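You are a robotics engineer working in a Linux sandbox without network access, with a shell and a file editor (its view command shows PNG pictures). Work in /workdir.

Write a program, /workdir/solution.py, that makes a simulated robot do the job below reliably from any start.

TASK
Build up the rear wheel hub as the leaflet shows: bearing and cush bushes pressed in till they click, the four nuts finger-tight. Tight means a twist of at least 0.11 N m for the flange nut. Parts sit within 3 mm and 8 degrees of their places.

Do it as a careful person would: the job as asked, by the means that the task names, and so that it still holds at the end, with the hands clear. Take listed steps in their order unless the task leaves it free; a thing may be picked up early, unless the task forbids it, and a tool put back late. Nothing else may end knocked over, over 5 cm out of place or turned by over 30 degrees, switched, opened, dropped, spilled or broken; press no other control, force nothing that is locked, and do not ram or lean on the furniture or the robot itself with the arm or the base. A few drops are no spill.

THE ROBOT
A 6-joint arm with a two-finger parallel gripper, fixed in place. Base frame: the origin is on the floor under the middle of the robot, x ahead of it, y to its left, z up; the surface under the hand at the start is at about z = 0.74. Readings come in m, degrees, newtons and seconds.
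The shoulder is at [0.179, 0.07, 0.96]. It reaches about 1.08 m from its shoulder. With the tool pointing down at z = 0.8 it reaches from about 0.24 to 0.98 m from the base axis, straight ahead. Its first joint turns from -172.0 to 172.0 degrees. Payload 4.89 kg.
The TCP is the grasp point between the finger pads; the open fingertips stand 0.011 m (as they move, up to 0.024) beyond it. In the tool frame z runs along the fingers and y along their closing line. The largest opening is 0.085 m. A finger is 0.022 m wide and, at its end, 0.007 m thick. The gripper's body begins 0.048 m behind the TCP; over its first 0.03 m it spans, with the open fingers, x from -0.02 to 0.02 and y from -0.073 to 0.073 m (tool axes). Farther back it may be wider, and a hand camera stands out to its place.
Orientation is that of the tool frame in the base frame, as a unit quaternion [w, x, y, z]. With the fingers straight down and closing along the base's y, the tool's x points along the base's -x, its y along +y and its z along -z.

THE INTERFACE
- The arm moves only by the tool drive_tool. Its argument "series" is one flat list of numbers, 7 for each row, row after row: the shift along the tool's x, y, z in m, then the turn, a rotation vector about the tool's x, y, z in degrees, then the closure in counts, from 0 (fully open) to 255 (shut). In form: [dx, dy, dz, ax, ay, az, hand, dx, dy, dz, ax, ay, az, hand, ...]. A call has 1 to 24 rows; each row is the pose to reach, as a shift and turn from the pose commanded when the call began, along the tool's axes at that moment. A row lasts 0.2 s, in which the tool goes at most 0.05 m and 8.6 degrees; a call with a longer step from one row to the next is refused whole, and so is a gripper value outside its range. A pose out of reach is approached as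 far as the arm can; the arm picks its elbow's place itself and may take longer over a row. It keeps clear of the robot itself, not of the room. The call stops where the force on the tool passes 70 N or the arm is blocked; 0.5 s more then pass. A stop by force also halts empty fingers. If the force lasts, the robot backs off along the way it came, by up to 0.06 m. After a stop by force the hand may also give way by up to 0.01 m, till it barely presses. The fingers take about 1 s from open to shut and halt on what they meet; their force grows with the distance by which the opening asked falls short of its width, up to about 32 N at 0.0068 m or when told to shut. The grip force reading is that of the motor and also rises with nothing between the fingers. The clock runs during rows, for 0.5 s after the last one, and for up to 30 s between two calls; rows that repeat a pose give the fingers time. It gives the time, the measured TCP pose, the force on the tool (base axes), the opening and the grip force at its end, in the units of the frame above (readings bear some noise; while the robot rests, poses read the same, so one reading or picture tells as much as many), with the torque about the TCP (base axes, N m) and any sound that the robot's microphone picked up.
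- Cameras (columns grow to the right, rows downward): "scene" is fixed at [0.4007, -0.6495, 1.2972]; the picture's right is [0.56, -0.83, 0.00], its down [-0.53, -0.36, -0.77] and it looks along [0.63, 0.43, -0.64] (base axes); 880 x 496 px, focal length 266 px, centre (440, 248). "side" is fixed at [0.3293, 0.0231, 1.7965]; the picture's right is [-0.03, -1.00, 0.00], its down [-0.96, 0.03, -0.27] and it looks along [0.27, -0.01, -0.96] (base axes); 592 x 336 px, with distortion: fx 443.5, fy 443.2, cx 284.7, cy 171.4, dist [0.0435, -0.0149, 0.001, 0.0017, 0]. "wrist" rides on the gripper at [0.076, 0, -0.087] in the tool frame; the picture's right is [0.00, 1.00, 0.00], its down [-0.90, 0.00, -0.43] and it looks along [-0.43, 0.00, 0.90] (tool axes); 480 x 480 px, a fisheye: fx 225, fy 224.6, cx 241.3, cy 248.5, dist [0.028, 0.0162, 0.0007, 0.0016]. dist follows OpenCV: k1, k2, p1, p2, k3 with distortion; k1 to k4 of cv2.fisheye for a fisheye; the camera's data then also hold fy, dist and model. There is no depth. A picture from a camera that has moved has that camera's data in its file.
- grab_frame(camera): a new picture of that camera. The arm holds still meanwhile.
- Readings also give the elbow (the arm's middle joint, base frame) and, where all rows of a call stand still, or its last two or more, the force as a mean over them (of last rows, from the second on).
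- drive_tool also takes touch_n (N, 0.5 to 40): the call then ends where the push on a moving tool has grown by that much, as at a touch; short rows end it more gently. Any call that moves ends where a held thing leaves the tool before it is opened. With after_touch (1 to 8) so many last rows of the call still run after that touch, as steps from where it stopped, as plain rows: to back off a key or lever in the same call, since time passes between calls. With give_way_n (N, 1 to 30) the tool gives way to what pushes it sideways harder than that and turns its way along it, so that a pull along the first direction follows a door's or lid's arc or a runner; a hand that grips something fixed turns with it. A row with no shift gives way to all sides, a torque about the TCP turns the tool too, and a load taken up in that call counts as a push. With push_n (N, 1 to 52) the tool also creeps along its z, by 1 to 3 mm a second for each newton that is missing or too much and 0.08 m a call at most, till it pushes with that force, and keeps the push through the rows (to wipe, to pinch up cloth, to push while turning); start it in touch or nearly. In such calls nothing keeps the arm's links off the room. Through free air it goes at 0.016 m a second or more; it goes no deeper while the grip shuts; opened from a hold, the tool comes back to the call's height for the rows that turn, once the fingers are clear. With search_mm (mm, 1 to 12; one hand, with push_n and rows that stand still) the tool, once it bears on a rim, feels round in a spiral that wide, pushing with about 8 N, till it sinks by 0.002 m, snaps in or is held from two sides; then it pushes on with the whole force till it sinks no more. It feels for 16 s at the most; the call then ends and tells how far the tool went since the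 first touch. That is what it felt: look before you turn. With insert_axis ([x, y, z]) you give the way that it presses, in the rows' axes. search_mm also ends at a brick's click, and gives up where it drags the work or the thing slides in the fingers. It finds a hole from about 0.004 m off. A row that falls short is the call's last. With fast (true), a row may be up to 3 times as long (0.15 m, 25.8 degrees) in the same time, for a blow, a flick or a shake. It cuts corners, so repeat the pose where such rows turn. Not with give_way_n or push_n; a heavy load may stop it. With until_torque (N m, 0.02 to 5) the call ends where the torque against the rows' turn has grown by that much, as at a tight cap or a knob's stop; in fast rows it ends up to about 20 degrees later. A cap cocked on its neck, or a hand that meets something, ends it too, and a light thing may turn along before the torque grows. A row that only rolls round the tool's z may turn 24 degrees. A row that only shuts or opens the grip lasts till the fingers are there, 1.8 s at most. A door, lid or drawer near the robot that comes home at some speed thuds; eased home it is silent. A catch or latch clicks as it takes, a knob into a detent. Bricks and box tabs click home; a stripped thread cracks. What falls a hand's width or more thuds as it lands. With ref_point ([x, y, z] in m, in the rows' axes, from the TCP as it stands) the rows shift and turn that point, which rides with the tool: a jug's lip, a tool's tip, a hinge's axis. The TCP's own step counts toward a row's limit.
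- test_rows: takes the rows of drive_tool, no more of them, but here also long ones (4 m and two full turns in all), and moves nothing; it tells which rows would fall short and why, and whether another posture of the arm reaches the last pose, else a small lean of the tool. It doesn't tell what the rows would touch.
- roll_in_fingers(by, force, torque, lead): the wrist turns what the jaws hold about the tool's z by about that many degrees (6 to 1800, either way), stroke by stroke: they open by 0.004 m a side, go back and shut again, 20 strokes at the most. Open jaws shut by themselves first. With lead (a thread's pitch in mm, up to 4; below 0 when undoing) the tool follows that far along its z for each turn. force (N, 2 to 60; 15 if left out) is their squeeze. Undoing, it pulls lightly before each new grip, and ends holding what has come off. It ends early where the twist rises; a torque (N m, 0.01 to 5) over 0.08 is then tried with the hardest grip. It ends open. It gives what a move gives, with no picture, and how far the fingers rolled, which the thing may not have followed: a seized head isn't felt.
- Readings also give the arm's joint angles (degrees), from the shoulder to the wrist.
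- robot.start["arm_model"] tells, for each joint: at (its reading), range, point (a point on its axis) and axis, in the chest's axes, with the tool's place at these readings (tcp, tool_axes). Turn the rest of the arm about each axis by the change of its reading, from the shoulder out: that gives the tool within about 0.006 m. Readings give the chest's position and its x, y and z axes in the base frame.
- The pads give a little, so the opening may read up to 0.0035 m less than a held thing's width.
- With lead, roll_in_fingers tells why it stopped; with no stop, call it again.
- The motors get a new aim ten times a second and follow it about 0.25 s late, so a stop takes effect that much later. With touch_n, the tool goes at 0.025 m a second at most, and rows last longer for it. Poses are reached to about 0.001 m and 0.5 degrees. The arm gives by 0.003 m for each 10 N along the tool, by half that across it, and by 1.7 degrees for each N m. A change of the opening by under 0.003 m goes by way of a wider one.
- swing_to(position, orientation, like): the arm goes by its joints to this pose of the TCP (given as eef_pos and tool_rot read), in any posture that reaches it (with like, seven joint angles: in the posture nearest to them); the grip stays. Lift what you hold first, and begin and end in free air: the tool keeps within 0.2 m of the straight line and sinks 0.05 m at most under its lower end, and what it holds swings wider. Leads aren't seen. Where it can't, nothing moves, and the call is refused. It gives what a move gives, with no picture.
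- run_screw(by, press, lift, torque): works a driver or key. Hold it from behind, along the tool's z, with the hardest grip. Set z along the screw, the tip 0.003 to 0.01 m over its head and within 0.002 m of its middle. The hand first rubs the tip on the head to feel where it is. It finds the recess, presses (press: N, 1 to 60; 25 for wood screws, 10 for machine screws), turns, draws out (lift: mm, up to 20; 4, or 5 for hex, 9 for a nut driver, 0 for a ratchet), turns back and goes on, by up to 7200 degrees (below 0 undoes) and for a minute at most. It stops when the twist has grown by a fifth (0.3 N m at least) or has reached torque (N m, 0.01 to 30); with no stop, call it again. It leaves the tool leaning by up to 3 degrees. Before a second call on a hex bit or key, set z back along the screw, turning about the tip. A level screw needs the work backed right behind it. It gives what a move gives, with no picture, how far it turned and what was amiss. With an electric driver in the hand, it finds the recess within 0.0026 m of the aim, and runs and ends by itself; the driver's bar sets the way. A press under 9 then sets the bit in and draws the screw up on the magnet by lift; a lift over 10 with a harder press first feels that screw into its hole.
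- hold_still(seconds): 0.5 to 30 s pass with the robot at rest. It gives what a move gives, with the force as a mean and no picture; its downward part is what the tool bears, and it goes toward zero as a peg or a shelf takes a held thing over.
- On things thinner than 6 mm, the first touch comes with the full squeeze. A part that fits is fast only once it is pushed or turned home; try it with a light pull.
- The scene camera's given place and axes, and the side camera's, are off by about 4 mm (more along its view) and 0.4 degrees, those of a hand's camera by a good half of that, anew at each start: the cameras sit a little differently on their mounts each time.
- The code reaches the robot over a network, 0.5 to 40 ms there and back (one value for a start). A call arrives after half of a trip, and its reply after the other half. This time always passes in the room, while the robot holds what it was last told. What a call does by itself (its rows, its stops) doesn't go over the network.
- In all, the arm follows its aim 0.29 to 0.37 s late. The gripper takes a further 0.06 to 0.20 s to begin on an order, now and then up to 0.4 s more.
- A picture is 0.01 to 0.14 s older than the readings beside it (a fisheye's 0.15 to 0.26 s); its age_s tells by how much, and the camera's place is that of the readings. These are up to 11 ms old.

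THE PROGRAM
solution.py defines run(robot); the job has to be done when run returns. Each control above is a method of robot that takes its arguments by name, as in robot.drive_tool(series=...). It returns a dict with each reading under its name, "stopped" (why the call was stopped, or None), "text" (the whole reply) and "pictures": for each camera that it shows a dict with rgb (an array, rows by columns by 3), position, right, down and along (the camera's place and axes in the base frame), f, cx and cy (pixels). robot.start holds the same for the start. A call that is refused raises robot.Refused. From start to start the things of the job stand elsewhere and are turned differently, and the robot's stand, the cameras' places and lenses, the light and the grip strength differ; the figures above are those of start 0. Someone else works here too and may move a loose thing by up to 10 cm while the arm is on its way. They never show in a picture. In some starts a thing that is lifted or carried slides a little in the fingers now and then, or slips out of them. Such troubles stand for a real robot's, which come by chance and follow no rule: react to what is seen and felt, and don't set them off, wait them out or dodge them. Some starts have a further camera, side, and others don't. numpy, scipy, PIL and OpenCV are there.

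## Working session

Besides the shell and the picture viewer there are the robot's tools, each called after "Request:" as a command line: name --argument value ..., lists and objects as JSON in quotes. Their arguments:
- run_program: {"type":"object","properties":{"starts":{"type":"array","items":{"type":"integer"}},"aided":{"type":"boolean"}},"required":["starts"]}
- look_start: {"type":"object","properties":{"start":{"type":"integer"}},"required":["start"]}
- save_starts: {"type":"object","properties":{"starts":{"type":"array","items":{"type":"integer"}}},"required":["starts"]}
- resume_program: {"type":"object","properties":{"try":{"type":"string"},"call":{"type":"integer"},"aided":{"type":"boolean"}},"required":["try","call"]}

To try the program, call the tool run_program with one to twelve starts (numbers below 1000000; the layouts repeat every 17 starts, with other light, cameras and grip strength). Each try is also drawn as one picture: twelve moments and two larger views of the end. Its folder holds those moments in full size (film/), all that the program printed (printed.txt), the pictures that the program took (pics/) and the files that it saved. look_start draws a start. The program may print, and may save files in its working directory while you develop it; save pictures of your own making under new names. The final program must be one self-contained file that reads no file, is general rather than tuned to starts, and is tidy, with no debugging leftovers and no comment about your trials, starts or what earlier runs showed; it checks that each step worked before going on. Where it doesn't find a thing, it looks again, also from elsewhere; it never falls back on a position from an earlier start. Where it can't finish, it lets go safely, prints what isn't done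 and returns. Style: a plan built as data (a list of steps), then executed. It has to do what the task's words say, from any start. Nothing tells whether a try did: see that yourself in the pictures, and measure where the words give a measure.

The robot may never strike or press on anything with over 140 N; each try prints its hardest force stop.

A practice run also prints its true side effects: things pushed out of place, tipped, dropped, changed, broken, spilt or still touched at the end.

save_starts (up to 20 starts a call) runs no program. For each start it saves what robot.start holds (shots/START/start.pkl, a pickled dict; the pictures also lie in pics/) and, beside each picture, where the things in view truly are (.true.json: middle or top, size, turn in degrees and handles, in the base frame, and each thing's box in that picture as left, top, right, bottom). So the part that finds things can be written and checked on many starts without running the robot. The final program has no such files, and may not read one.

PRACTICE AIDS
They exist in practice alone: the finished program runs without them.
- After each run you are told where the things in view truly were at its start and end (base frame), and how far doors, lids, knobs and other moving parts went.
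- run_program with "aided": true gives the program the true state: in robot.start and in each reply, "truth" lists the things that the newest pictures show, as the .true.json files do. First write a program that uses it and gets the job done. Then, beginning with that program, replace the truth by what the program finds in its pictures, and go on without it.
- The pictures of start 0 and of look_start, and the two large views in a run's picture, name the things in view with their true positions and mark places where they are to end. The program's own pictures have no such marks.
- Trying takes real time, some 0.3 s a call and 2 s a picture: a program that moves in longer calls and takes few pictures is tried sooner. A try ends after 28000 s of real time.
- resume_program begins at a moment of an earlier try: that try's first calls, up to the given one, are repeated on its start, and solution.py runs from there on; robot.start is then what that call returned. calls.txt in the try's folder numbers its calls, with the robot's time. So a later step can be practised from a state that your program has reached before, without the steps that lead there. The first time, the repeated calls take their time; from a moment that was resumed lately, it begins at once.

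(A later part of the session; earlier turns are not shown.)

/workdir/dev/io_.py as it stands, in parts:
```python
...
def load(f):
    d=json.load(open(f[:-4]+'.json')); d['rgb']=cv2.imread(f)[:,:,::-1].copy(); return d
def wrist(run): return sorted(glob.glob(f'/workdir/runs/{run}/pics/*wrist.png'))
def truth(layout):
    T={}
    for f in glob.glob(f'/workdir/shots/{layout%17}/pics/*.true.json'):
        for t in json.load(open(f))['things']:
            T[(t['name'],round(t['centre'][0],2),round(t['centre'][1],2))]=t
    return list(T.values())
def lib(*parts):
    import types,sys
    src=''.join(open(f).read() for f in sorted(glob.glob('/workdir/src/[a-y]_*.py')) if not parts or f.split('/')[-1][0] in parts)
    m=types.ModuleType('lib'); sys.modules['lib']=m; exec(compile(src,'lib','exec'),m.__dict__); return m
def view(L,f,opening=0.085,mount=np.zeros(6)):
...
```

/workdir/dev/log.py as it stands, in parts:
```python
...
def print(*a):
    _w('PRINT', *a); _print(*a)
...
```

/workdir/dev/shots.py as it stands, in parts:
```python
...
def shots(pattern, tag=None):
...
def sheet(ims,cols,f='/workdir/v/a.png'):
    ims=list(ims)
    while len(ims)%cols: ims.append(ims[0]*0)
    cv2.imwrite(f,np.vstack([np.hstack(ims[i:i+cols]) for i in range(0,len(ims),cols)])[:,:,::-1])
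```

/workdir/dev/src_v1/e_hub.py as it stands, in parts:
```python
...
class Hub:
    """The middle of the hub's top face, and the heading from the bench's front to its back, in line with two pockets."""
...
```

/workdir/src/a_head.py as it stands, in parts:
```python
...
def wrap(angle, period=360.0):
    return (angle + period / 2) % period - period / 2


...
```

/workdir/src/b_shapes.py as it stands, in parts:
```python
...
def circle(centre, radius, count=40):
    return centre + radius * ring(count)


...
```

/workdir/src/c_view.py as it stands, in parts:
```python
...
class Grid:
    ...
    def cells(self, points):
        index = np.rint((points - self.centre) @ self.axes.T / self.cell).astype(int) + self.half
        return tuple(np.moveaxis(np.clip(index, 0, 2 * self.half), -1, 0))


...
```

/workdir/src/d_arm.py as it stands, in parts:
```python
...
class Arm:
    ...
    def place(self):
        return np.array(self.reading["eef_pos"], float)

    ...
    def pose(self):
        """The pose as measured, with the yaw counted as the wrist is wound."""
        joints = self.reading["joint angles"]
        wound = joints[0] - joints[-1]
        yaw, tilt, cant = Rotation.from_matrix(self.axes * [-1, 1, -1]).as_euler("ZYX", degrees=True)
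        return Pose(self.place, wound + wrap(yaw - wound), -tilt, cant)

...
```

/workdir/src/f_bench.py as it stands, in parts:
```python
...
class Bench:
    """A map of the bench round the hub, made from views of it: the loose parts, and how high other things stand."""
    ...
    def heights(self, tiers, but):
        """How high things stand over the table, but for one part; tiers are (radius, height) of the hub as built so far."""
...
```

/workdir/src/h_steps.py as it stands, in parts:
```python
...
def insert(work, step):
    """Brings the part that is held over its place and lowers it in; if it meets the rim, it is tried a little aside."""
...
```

```bash
cd /workdir && ls runs | tail -20 && cat runs/027_start78/log.txt | cut -c1-260 | tail -70
```

```text
020_start44
020_start45
020_start47
020_start49
020_start50
021_start34
022_start52
022_start53
022_start54
022_start55
022_start61
022_start62
022_start64
022_start66
023_start53
024_start53
025_start53
026_start53
027_start78
027_start79
  530 #316 stroke 1991 [-0.2, 0.3, 47.9] lean [-3.6, 1.7] F [-2.5, 2.3, 2.5] T [0.03, 0.01, 0.01] op 0.013 
  536 #319 regrip 0.0128 39.4
  537 #320 stroke 2050 [-0.1, 0.2, 47.9] lean [2.3, -3.8] F [0.9, 0.5, 2.6] T [0.03, -0.02, 0.01] op 0.0128 
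  542 #321 stroke 2170 [-0.6, -0.2, 47.3] lean [-1.1, 1.6] F [-1.4, -1.8, 4.8] T [0.05, -0.03, 0.0] op 0.0128 
      stop: stopped in row 8: the torque grew by the amount asked; the commanded pose is now the measu at 544.6 [409.2, -622.4, 875.0]
  545 #322 stroke 2205 [-0.8, -0.1, 47.2] lean [-1.9, -0.6] F [0.0, -0.7, 0.6] T [0.03, -0.02, -0.22] op 0.0128 STOP
  552 #326 inspect flange nut -> flange nut 1.0 yaw/tilt -80 45 0 at [ 0.8022 -0.6549] turn 0.0 | true flange nut [0.2, 0.1] 100.0 0
PRINT flange nut 3: the fingers missed the flange nut
  560 #332 trouble clicks 5 []
  582 #347 survey hub [ 0.453  -0.6223  0.8278] -45.05 ['llar', 'ring', 'ring', 'llar', ' nut', ' nut', ' nut']
PRINT flange nut 3: the hand cannot get at the flange nut
  582 #347 trouble clicks 5 []
  613 #362 survey hub [ 0.453  -0.6223  0.8278] -45.05 ['llar', 'ring', 'ring', ' nut', 'llar']
  624 #364 inspect flange nut -> flange nut 1.0 yaw/tilt -50 0 0 at [ 0.7453 -0.5848] turn 0.0 | true flange nut [0.3, 0.2] -107.0 0
  629 #369 bore 0.0001
  629 #369 took flange nut opening 0.0148 foot [0.1, -0.0, 29.0] off [0.3, 0.4, -0.7] yaw/tilt -50.0 0
  634 #372 slide -0.0003
  634 #372 inhand opening 0.0148 true-thought [-0.2, 0.6, -0.7] turn -0.0 tilt 1
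  637 #374 lowered flange nut 3 reached 23.3 off [0.0, -0.2] F [-0.2, -0.3, -0.4]
  639 #375 stroke 182 [-0.0, 0.2, 51.8] lean [-2.9, 3.4] F [0.1, -0.8, -0.6] T [-0.01, -0.05, 0.01] op 0.0148 
  646 #378 regrip 0.0151 15.5
  649 #379 stroke 482 [0.1, -0.1, 52.8] lean [3.4, 2.9] F [0.6, 0.2, 3.4] T [-0.01, 0.01, 0.07] op 0.0151 
  654 #382 regrip 0.0146 15.3
  657 #383 stroke 783 [0.2, -0.1, 52.1] lean [-1.8, 0.8] F [-2.7, 2.0, 2.6] T [0.03, 0.05, 0.02] op 0.0146 
  663 #386 regrip 0.0147 15.4
  667 #387 stroke 1084 [-0.3, 0.7, 50.6] lean [-1.6, -3.7] F [-2.4, 2.8, 4.3] T [0.04, 0.06, 0.04] op 0.0147 
  672 #390 regrip 0.0148 15.3
  676 #391 stroke 1384 [0.7, -0.3, 49.2] lean [-0.8, -1.8] F [-0.6, 0.1, 5.0] T [0.0, 0.01, 0.01] op 0.0148 
  682 #394 regrip 0.0147 15.1
  685 #395 stroke 1685 [-0.0, -0.1, 48.8] lean [2.4, 5.5] F [0.0, 3.7, 4.7] T [0.06, 0.0, -0.01] op 0.0147 
  691 #398 regrip 0.0147 15.4
  694 #399 stroke 1986 [0.2, 0.0, 47.8] lean [2.6, 1.0] F [2.2, -0.8, 4.1] T [-0.05, 0.01, -0.03] op 0.0147 
  700 #402 regrip 0.0149 39.4
  701 #403 stroke 2050 [-0.4, -0.1, 46.3] lean [-0.2, 2.0] F [-3.4, 3.1, 3.4] T [0.0, 0.04, 0.0] op 0.0149 
  707 #404 stroke 2170 [0.5, 0.4, 45.9] lean [0.5, 2.8] F [-0.2, 0.0, -0.5] T [0.01, 0.0, 0.11] op 0.0149 
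      heard pop, pop at 709.3
      stop: stopped in row 10: the torque grew by the amount asked; the commanded pose is now the meas at 709.3 [452.8, -579.7, 873.8]
  709 #405 stroke 2212 [-0.2, -0.4, 46.0] lean [-4.8, 2.9] F [-2.2, 0.3, 0.1] T [0.02, 0.05, -0.1] op 0.0127 STOP
PRINT flange nut 4: the hand cannot get at the axle collar
  712 #407 trouble clicks 3 []
  736 #422 survey hub [ 0.453  -0.6223  0.8278] -45.05 ['llar', 'ring', 'ring', ' nut']
  750 #424 inspect axle collar -> axle collar 0.92 yaw/tilt -130 0 0 at [ 0.1076 -0.8671] turn 0.0 | true axle collar [-0.4, -0.1] -174.0 0
PRINT flange nut 4: the hand cannot get at the flange nut
  750 #424 trouble clicks 3 []
  775 #439 survey hub [ 0.453  -0.6223  0.8278] -45.05 ['llar', 'ring', 'ring', ' nut']
  789 #441 inspect axle collar -> axle collar 0.92 yaw/tilt -130 0 0 at [ 0.108  -0.8667] turn 0.0 | true axle collar [-0.0, 0.3] -174.0 0
PRINT flange nut 4: the hand cannot get at the flange nut
  789 #441 trouble clicks 3 []
  813 #456 survey hub [ 0.453  -0.6223  0.8278] -45.05 ['llar', 'ring', 'ring', 'llar']
  828 #458 inspect axle collar -> axle collar 0.92 yaw/tilt -130 0 0 at [ 0.1081 -0.8669] turn 0.0 | true axle collar [0.1, 0.1] -174.0 0
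PRINT flange nut 4: the hand cannot get at the axle collar
  828 #458 trouble clicks 3 []
  852 #473 survey hub [ 0.453  -0.6223  0.8278] -45.05 ['llar', 'ring', 'ring', 'llar', ' nut']
  867 #475 inspect axle collar -> axle collar 0.92 yaw/tilt -130 0 0 at [ 0.108  -0.8672] turn 0.0 | true axle collar [-0.0, -0.2] -174.0 0
PRINT flange nut 4: the hand cannot get at the flange nut
  867 #475 trouble clicks 3 []
  891 #490 survey hub [ 0.453  -0.6223  0.8278] -45.05 ['llar', 'ring', 'ring', 'llar', 'llar', ' nut']
  905 #492 inspect axle collar -> axle collar 0.92 yaw/tilt -130 0 0 at [ 0.108  -0.8668] turn 0.0 | true axle collar [0.0, 0.2] -174.0 0
PRINT flange nut 4: drive_tool was refused: row 1 steps farther than a row can; nothing moved
  909 #493 trouble clicks 3 []
  931 #508 survey hub [ 0.453  -0.6223  0.8278] -45.05 ['llar', 'ring', 'ring', 'llar']
  944 #510 inspect axle collar -> axle collar 0.97 yaw/tilt -130 0 0 at [ 0.108  -0.8667] turn 0.0 | true axle collar [0.0, 0.3] -174.0 0
PRINT flange nut 4: the hand cannot get at the axle collar
  944 #510 trouble clicks 3 []
  968 #525 survey hub [ 0.453  -0.6223  0.8278] -45.05 ['llar', 'ring', 'ring', ' nut', ' nut']
  983 #527 inspect axle collar -> axle collar 0.95 yaw/tilt -130 0 0 at [ 0.1078 -0.8668] turn 0.0 | true axle collar [-0.2, 0.2] -174.0 0
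PRINT flange nut 4: drive_tool was refused: row 1 steps farther than a row can; nothing moved
  987 #528 trouble clicks 3 []
PRINT Stopped at flange nut 4: too many tries have failed. Not done: flange nut 4, bushes home under the nuts, axle collar, bushes home at the end.
  991 #530 end clicks 3 [('llar', [0.108, -0.867, 0.75], 0), (' nut', [0.846, -0.686, 0.746], 0)]
```

```bash
cd /workdir && cat runs/027_start79/log.txt | cut -c1-260 | tail -50; ls runs/027_start78 runs/027_start78/film; tail -30 runs/027_start78/calls.txt | cut -c1-200
```

```text
    0 #0 begin
   68 #46 survey hub [0.693  0.3111 0.828 ] 45.14 ['rier', 'cket', 'bush', ' nut', 'bush', ' nut', 'ring', 'ring', 'llar', 'llar', 'tube', 'bush', 'bush', ' nut', 'ring', 'llar']
   82 #48 inspect distance tube -> cush bush 0.41 yaw/tilt -120 0 0 at [0.7434 0.3865] turn 0.0 | true distance tube [-2.6, -0.5] -171.0 0
PRINT distance tube: the distance tube is not where it was seen
   82 #48 trouble clicks 0 []
  108 #64 survey hub [0.693  0.3111 0.828 ] 45.14 ['rier', 'cket', 'bush', ' nut', 'bush', ' nut', 'ring', 'ring', 'llar', 'llar', 'tube', 'bush', 'bush', ' nut', 'ring', 'llar']
  121 #66 inspect distance tube -> distance tube 0.57 yaw/tilt 60 0 0 at [0.746  0.3857] turn 0.0 | true distance tube [0.0, -1.3] -171.0 0
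PRINT distance tube: the distance tube is not where it was seen
  121 #66 trouble clicks 0 []
  142 #81 survey hub [0.693  0.3111 0.828 ] 45.14 ['rier', 'cket', 'bush', ' nut', 'bush', ' nut', 'ring', 'ring', 'llar', 'llar', 'tube', 'bush', 'bush', ' nut', 'ring', 'llar']
  155 #83 inspect distance tube -> distance tube 0.44 yaw/tilt -130 0 0 at [0.7473 0.3842] turn 0.0 | true distance tube [1.3, -2.8] -171.0 0
PRINT distance tube: the distance tube is not where it was seen
  155 #83 trouble clicks 0 []
  181 #99 survey hub [0.693  0.3111 0.828 ] 45.14 ['rier', 'cket', 'bush', ' nut', 'bush', ' nut', 'ring', 'ring', 'llar', 'llar', 'tube', 'bush', 'bush', ' nut', 'ring', ' nut']
  194 #101 inspect distance tube -> distance tube 0.6 yaw/tilt 60 0 0 at [0.7457 0.3853] turn 0.0 | true distance tube [-0.3, -1.7] -171.0 0
PRINT distance tube: the distance tube is not where it was seen
  194 #101 trouble clicks 0 []
  215 #116 survey hub [0.693  0.3111 0.828 ] 45.14 ['rier', 'cket', 'bush', ' nut', 'bush', ' nut', 'ring', 'ring', 'llar', 'tube', 'bush', 'bush', ' nut', 'ring', ' nut']
  228 #118 inspect cush bush -> cush bush 0.95 yaw/tilt 50 0 0 at [0.799  0.4165] turn 0.0 | true cush bush [0.0, -0.5] 126.0 0
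  236 #121 inspect distance tube -> cush bush 0.43 yaw/tilt -120 0 0 at [0.7435 0.3871] turn 0.0 | true distance tube [-2.5, 0.1] -171.0 0
PRINT distance tube: the distance tube is not where it was seen
  236 #121 trouble clicks 0 []
  261 #137 survey hub [0.693  0.3111 0.828 ] 45.14 ['rier', 'cket', 'bush', ' nut', 'bush', ' nut', 'ring', 'ring', 'llar', 'tube', 'bush', 'bush', ' nut', 'ring', ' nut']
  273 #139 inspect cush bush -> cush bush 1.0 yaw/tilt 50 0 0 at [0.7987 0.4167] turn 0.0 | true cush bush [-0.3, -0.3] 126.0 0
  280 #141 inspect cush bush -> cush bush 0.57 yaw/tilt -7 10 11 at [0.7947 0.3442] turn 0.0 | true cush bush [-1.3, -0.8] -89.0 0
PRINT distance tube: the cush bush is not where it was seen
  280 #141 trouble clicks 0 []
  302 #156 survey hub [0.693  0.3111 0.828 ] 45.14 ['rier', 'cket', 'bush', ' nut', 'bush', ' nut', 'ring', 'ring', 'llar', 'llar', 'tube', 'bush', 'bush', ' nut', 'ring', ' nut']
  315 #158 inspect cush bush -> cush bush 0.98 yaw/tilt 50 0 0 at [0.7986 0.4166] turn 0.0 | true cush bush [-0.4, -0.4] 126.0 0
  318 #160 inspect distance tube -> distance tube 0.6 yaw/tilt 50 0 0 at [0.7462 0.3864] turn 0.0 | true distance tube [0.2, -0.6] -171.0 0
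PRINT distance tube: the distance tube is not where it was seen
  318 #160 trouble clicks 0 []
  339 #175 survey hub [0.693  0.3111 0.828 ] 45.14 ['rier', 'cket', 'bush', ' nut', 'bush', ' nut', 'ring', 'ring', 'llar', 'llar', 'tube', 'bush', ' nut', 'ring', ' nut']
  352 #177 inspect cush bush -> cush bush 0.95 yaw/tilt 50 0 0 at [0.7983 0.4166] turn 0.0 | true cush bush [-0.7, -0.4] 126.0 0
  356 #179 inspect cush bush -> cush bush 1.0 yaw/tilt 50 0 0 at [0.688  0.0918] turn 0.0 | true cush bush [-0.0, -0.2] 174.0 0
  363 #182 inspect distance tube -> cush bush 0.32 yaw/tilt -110 0 0 at [0.741  0.3862] turn 0.0 | true distance tube [-5.0, -0.8] -171.0 0
PRINT distance tube: the distance tube is not where it was seen
  363 #182 trouble clicks 0 []
PRINT Stopped at distance tube: too many tries have failed. Not done: distance tube, bearing, cush bush 1, cush bush 2, cush bush 3, cush bush 4, sprocket carrier, sprocket, flange nut 1, flange nut 2, flange nut 3, flange nut 4, bushes home under the nuts, ax
  370 #185 end clicks 0 [('tube', [0.746, 0.387, 0.762], 0), ('rier', [0.939, 0.215, 0.761], 0), ('cket', [0.517, 0.397, 0.757], 0), ('llar', [0.777, 0.243, 0.75], 0), ('ring', [1.089, 0.239, 0.746], 0), ('bush', [0.688, 0.092, 0.752], 0), ('bush', [0.811, 0.0
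runs/027_start78:
calls.txt
film
film.png
log.txt
pics
printed.txt
shots.pkl
solution.py

runs/027_start78/film:
00_0s.png
01_45s.png
02_82s.png
03_124s.png
04_175s.png
05_248s.png
06_312s.png
07_435s.png
08_603s.png
09_791s.png
10_878s.png
11_991s.png
502 921.5 s grab_frame
503 924.6 s drive_tool
504 924.6 s grab_frame
505 927.0 s drive_tool
506 927.1 s grab_frame
507 931.1 s drive_tool
508 931.1 s grab_frame
509 944.0 s drive_tool
510 944.1 s grab_frame
511 945.7 s grab_frame
512 950.1 s drive_tool
513 950.2 s grab_frame
514 953.2 s drive_tool
515 953.2 s grab_frame
516 955.7 s drive_tool
517 955.7 s grab_frame
518 958.8 s drive_tool
519 958.8 s grab_frame
520 961.8 s drive_tool
521 961.9 s grab_frame
522 964.3 s drive_tool
523 964.3 s grab_frame
524 968.4 s drive_tool
525 968.4 s grab_frame
526 982.8 s drive_tool
527 982.8 s grab_frame
528 987.4 s drive_tool
529 987.5 s grab_frame
530 990.9 s drive_tool
531 990.9 s grab_frame
```

```bash
cd /workdir && head -50 runs/027_start78/log.txt | cut -c1-220; sed -n 322,335p runs/027_start78/calls.txt | cut -c1-200; ls runs/027_start78/pics | wc -l; python3 - <<'E'
import sys; sys.path.insert(0,'dev')
from io_ import *
for t in truth(10): print(t['name'],t['centre'],t['size'])
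E
```

```text
    0 #0 begin
   67 #46 survey hub [ 0.453  -0.6223  0.8278] -45.05 ['rier', 'cket', 'bush', 'bush', 'llar', 'ring', 'bush', 'tube', 'ring', 'ring', 'bush', ' nut', 'llar', 'llar', ' nut']
   84 #49 inspect distance tube -> distance tube 0.93 yaw/tilt 30 0 0 at [ 0.5189 -0.5344] turn 0.0 | true distance tube [-0.1, -0.4] 45.0 0
   90 #54 bore -0.0007
   90 #54 took distance tube opening 0.0171 foot [-1.0, -0.0, 55.2] off [-0.5, 0.4, 0.1] yaw/tilt 30.0 0
   95 #57 slide 0.0011
PRINT distance tube: the distance tube has slid in the fingers
   95 #57 trouble clicks 0 []
  106 #64 inspect distance tube -> distance tube 1.0 yaw/tilt -40 0 0 at [ 0.2805 -0.5206] turn 0.0 | true distance tube [0.5, 0.4] -25.0 0
  112 #69 bore -0.0003
  112 #69 took distance tube opening 0.0173 foot [0.2, -0.0, 54.5] off [0.3, -0.2, -0.6] yaw/tilt -40.0 0
  117 #72 slide 0.0002
  117 #72 inhand opening 0.0173 true-thought [-0.4, -0.0, 0.1] turn -0.0 tilt 1
  121 #74 lowered distance tube reached -30.1 off [0.2, 0.1] F [-2.4, 1.1, 0.4]
  131 #80 top 4 N excess 0.4 clicks 0
  134 #82 inspect bearing -> bearing 0.75 yaw/tilt -50 0 0 at [ 0.2418 -0.7368] turn 0.0 | true wheel bearing [0.8, -0.8] 20.0 0
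  140 #87 bore 0.0008
  140 #87 took bearing opening 0.0366 foot [0.9, -0.0, 28.0] off [0.4, 0.3, -0.3] yaw/tilt -50.0 0
  144 #90 slide -0.0001
  144 #90 inhand opening 0.0366 true-thought [0.2, 0.2, -0.1] turn 0.0 tilt 0
  147 #92 lowered bearing reached -4.2 off [-0.4, 0.6] F [-2.2, -2.5, 0.1]
      heard snap at 155.8
  157 #98 top 12 N excess 0.4 clicks 1
  160 #100 inspect cush bush -> cush bush 1.0 yaw/tilt -40 0 0 at [ 0.4007 -0.5026] turn 0.0 | true cush bush [0.7, 0.4] -43.0 0
  166 #105 bore 0.0
  166 #105 took cush bush opening 0.0222 foot [0.3, -0.0, 35.3] off [0.1, -0.2, -0.7] yaw/tilt -40.0 0
  170 #108 slide -0.0002
  170 #108 inhand opening 0.0222 true-thought [0.2, 0.2, -0.2] turn -0.0 tilt 0
  173 #110 lowered cush bush 1 reached -9.3 off [-0.3, -0.5] F [0.6, 4.2, 1.5]
      heard snap at 182.5
  184 #116 top 12 N excess 0.2 clicks 2
  186 #118 inspect cush bush -> cush bush 0.98 yaw/tilt -50 0 0 at [ 0.4699 -0.7867] turn 0.0 | true cush bush [0.9, 0.3] -83.0 0
  192 #123 bore 0.0002
  192 #123 took cush bush opening 0.022 foot [0.1, -0.0, 36.2] off [0.3, 0.3, 0.2] yaw/tilt -50.0 0
  196 #126 slide -0.0002
  196 #126 inhand opening 0.022 true-thought [-0.6, -0.1, 0.1] turn 0.0 tilt 0
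  198 #128 lowered cush bush 2 reached -0.9 off [0.4, -0.3] F [-0.7, -0.3, -0.4]
  200 #129 lowered cush bush 2 reached -1.0 off [0.3, -0.2] F [0.3, -0.8, 0.5]
  201 #130 lowered cush bush 2 reached -1.1 off [0.3, 0.4] F [-2.4, -1.8, -0.2]
  203 #132 slide -0.0003
  203 #132 inhand opening 0.022 true-thought [-0.2, -0.4, -0.2] turn 0.0 tilt 0
  205 #134 lowered cush bush 2 reached -1.2 off [-0.0, -0.2] F [-1.5, 0.7, 0.4]
  206 #135 lowered cush bush 2 reached -1.4 off [-0.3, -0.3] F [-0.4, 0.1, 0.6]
  208 #136 lowered cush bush 2 reached -9.2 off [-0.2, -0.2] F [-2.7, 2.0, 1.7]
      heard snap at 217.8
  219 #142 top 12 N excess 0.4 clicks 3
  222 #144 inspect cush bush -> cush bush 1.0 yaw/tilt -10 0 0 at [ 0.3357 -0.701 ] turn 0.0 | true cush bush [0.7, -0.0] -165.0 0
  227 #149 bore 0.0003
  227 #149 took cush bush opening 0.0219 foot [1.2, -0.0, 35.9] off [1.1, 0.9, -0.1] yaw/tilt -10.0 0
  232 #152 slide 0.0007
322 544.6 s drive_tool
323 545.8 s drive_tool
324 546.9 s drive_tool
325 551.9 s drive_tool
326 551.9 s grab_frame
327 553.5 s drive_tool
328 554.4 s swing_to
329 556.0 s drive_tool
330 557.2 s drive_tool
331 558.6 s drive_tool
332 559.8 s drive_tool
333 559.8 s grab_frame
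334 563.7 s drive_tool
335 563.7 s grab_frame
296
distance tube [0.519, -0.534, 0.762] [0.018, 0.018, 0.045]
sprocket carrier [0.358, -0.861, 0.761] [0.108, 0.108, 0.042]
bright drive sprocket [0.662, -0.496, 0.757] [0.146, 0.146, 0.006]
axle collar [0.108, -0.867, 0.75] [0.02, 0.02, 0.02]
wheel bearing [0.241, -0.736, 0.746] [0.037, 0.037, 0.012]
cush bush [0.469, -0.787, 0.752] [0.022, 0.022, 0.024]
cush bush [0.253, -0.65, 0.752] [0.022, 0.022, 0.024]
cush bush [0.4, -0.503, 0.752] [0.022, 0.022, 0.024]
cush bush [0.335, -0.701, 0.752] [0.022, 0.022, 0.024]
flange nut [0.596, -0.668, 0.746] [0.018, 0.018, 0.012]
flange nut [0.57, -0.713, 0.746] [0.018, 0.018, 0.012]
flange nut [0.745, -0.585, 0.746] [0.018, 0.018, 0.012]
flange nut [0.802, -0.655, 0.746] [0.018, 0.018, 0.012]
red-ringed bright gear [0.011, -0.923, 0.748] [0.05, 0.05, 0.015]
yellow-ringed dark gear [-0.046, -0.979, 0.748] [0.035, 0.035, 0.015]
blue-ringed dark gear [0.074, -0.986, 0.748] [0.041, 0.041, 0.015]
```

View /workdir/runs/027_start78/film.png

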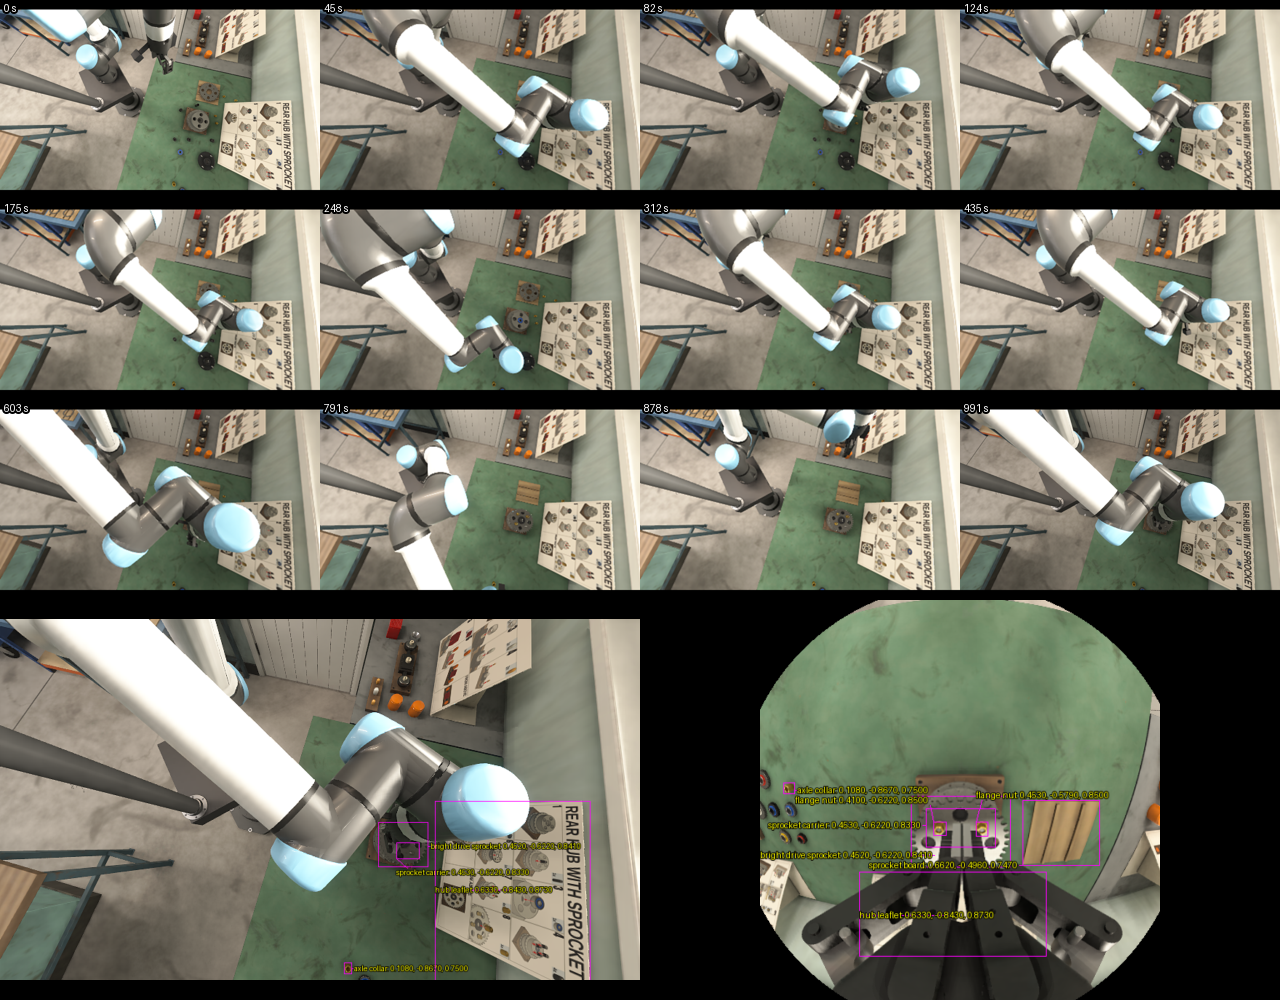

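```bash
cd /workdir && ls runs/027_start78/pics | grep -n "32[0-9]\|33[0-9]\|34[0-9]" | head -40; python3 - <<'E'
import sys; sys.path.insert(0,'dev')
from io_ import *; from shots import *
L=lib()
S=shots('027_start78')
ims=[]
for s in S:
    if 550<s['clock']<590:
        print(s['tag'],s['clock'],s['place'],s['yaw'],s['tilt'],[(t['name'],t['centre'],t['tilt']) for t in s['truth'] if 'nut' in t['name'] or 'leaf' in t['name']])
        ims.append(s['pic']['rgb'])
sheet(ims,3)
E
```

```text
123:325_wrist.json
124:325_wrist.png
125:328_wrist.json
126:328_wrist.png
inspect 551.9 [ 0.7936 -0.603   0.807 ] -80.44576415513944 45.06693846027133 [('flange nut', [0.41, -0.622, 0.85], 0), ('flange nut', [0.496, -0.623, 0.85], 0), ('flange nut', [0.745, -0.585, 0.746], 0), ('flange nut', [0.802, -0.655, 0.746], 0), ('hub leaflet', [0.633, -0.843, 0.873], 0)]
trouble 559.8 [ 0.7936 -0.6033  0.8073] -80.40548761709218 44.986162081569404 [('flange nut', [0.41, -0.622, 0.85], 0), ('flange nut', [0.496, -0.623, 0.85], 0), ('flange nut', [0.745, -0.585, 0.746], 0), ('flange nut', [0.846, -0.686, 0.746], 0), ('hub leaflet', [0.633, -0.843, 0.873], 0)]
trouble 581.9 [ 0.5115 -0.7063  1.0201] -134.82195257940603 0.017772533179121593 [('flange nut', [0.41, -0.622, 0.85], 0), ('flange nut', [0.496, -0.623, 0.85], 0), ('flange nut', [0.745, -0.585, 0.746], 0), ('flange nut', [0.846, -0.686, 0.746], 0), ('hub leaflet', [0.633, -0.843, 0.873], 0)]
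```

View /workdir/v/a.png

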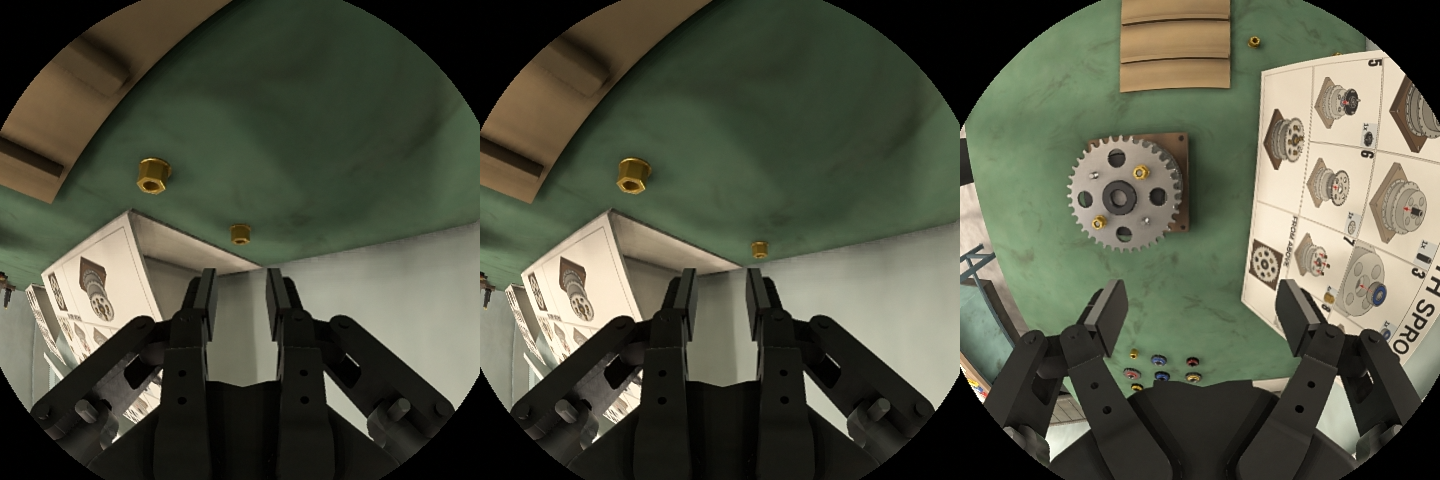

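```bash
cd /workdir && python3 - <<'E'
import pickle
s=pickle.load(open('shots/0/start.pkl','rb'))
for k,v in s['arm_model'].items(): print(k,v)
E
cat > dev/t12.py <<'E'
from io_ import *; from shots import *
import pickle,time,sys
L=lib(); L.LOG=lambda *a:None
def surveys(run):
    s=shots(run)[0]; hub=L.Hub(s['top'],s['turn'])
    vs=[view(L,f,0.085,s['mount']) for f in wrist(run)]
    hi=[v for v in vs if abs(v.pose.place[2]-hub.table-0.28)<0.004 and abs(L.wrap(v.pose.yaw-hub.turn,90))<2]
    out=[];cur=[]
    for v in hi:
        side=abs(L.wrap(v.pose.yaw-hub.turn))>45
        if side and not cur: continue
        cur.append(v)
        if side: out.append(cur[-7:]); cur=[]
    return hub,out
def draw(b):
    h=b.heights([(0.069,0.08)],None)
    im=np.dstack([np.clip(b.tall/0.3,0,1)*255,np.clip(b.low/0.03,0,1)*160,b.covered*255]).astype(np.uint8)
    for p in b.parts:
        c=b.grid.cells(p.foot); cv2.circle(im,(int(c[1]),int(c[0])),int(p.kind.radius/0.002)+3,(255,255,0),1)
    return im[60:,:][::-1,::-1].copy()
if __name__=='__main__':
    ims=[]
    hub,S=surveys('027_start78'); b=L.Bench(hub,S[0]); ims+=[draw(b),draw(L.Bench(hub,S[3],b))]
    hub,S=surveys('027_start79'); b=L.Bench(hub,S[0]); ims+=[draw(b),draw(L.Bench(hub,S[1]))]
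    sheet(ims,2)
E
cd dev && python3 t12.py
```

```text
at [-59.35, -15.0, 0.0, 120.93, 105.93, 90.0, -59.35]
range [[-170.0, 170.0], [-95.0, 112.0], [0.0, 0.0], [2.0, 164.0], [-66.0, 273.0], [-170.0, 170.0], [-175.0, 175.0]]
point [[0.06, 0.0, 0.0], [0.1787, 0.0704, 0.0], [0.1787, 0.0704, 0.0], [0.0099, 0.0982, 0.4105], [0.2021, -0.2261, 0.3029], [0.3114, -0.1613, 0.3029], [0.3624, -0.2474, 0.2029]]
axis [[0.0, 0.0, 1.0], [0.8603, 0.5098, 0.0], [0.0, 0.0, 0.0], [0.8603, 0.5098, 0.0], [-0.8603, -0.5098, 0.0], [-0.5098, 0.8603, 0.0], [0.0, 0.0, -1.0]]
slides [False, False, False, False, False, False, False]
tcp [0.3624, -0.2474, 0.0609]
tool_axes [[-1.0, 0.0001, 0.0], [0.0001, 1.0, 0.0], [0.0, 0.0, -1.0]]
```

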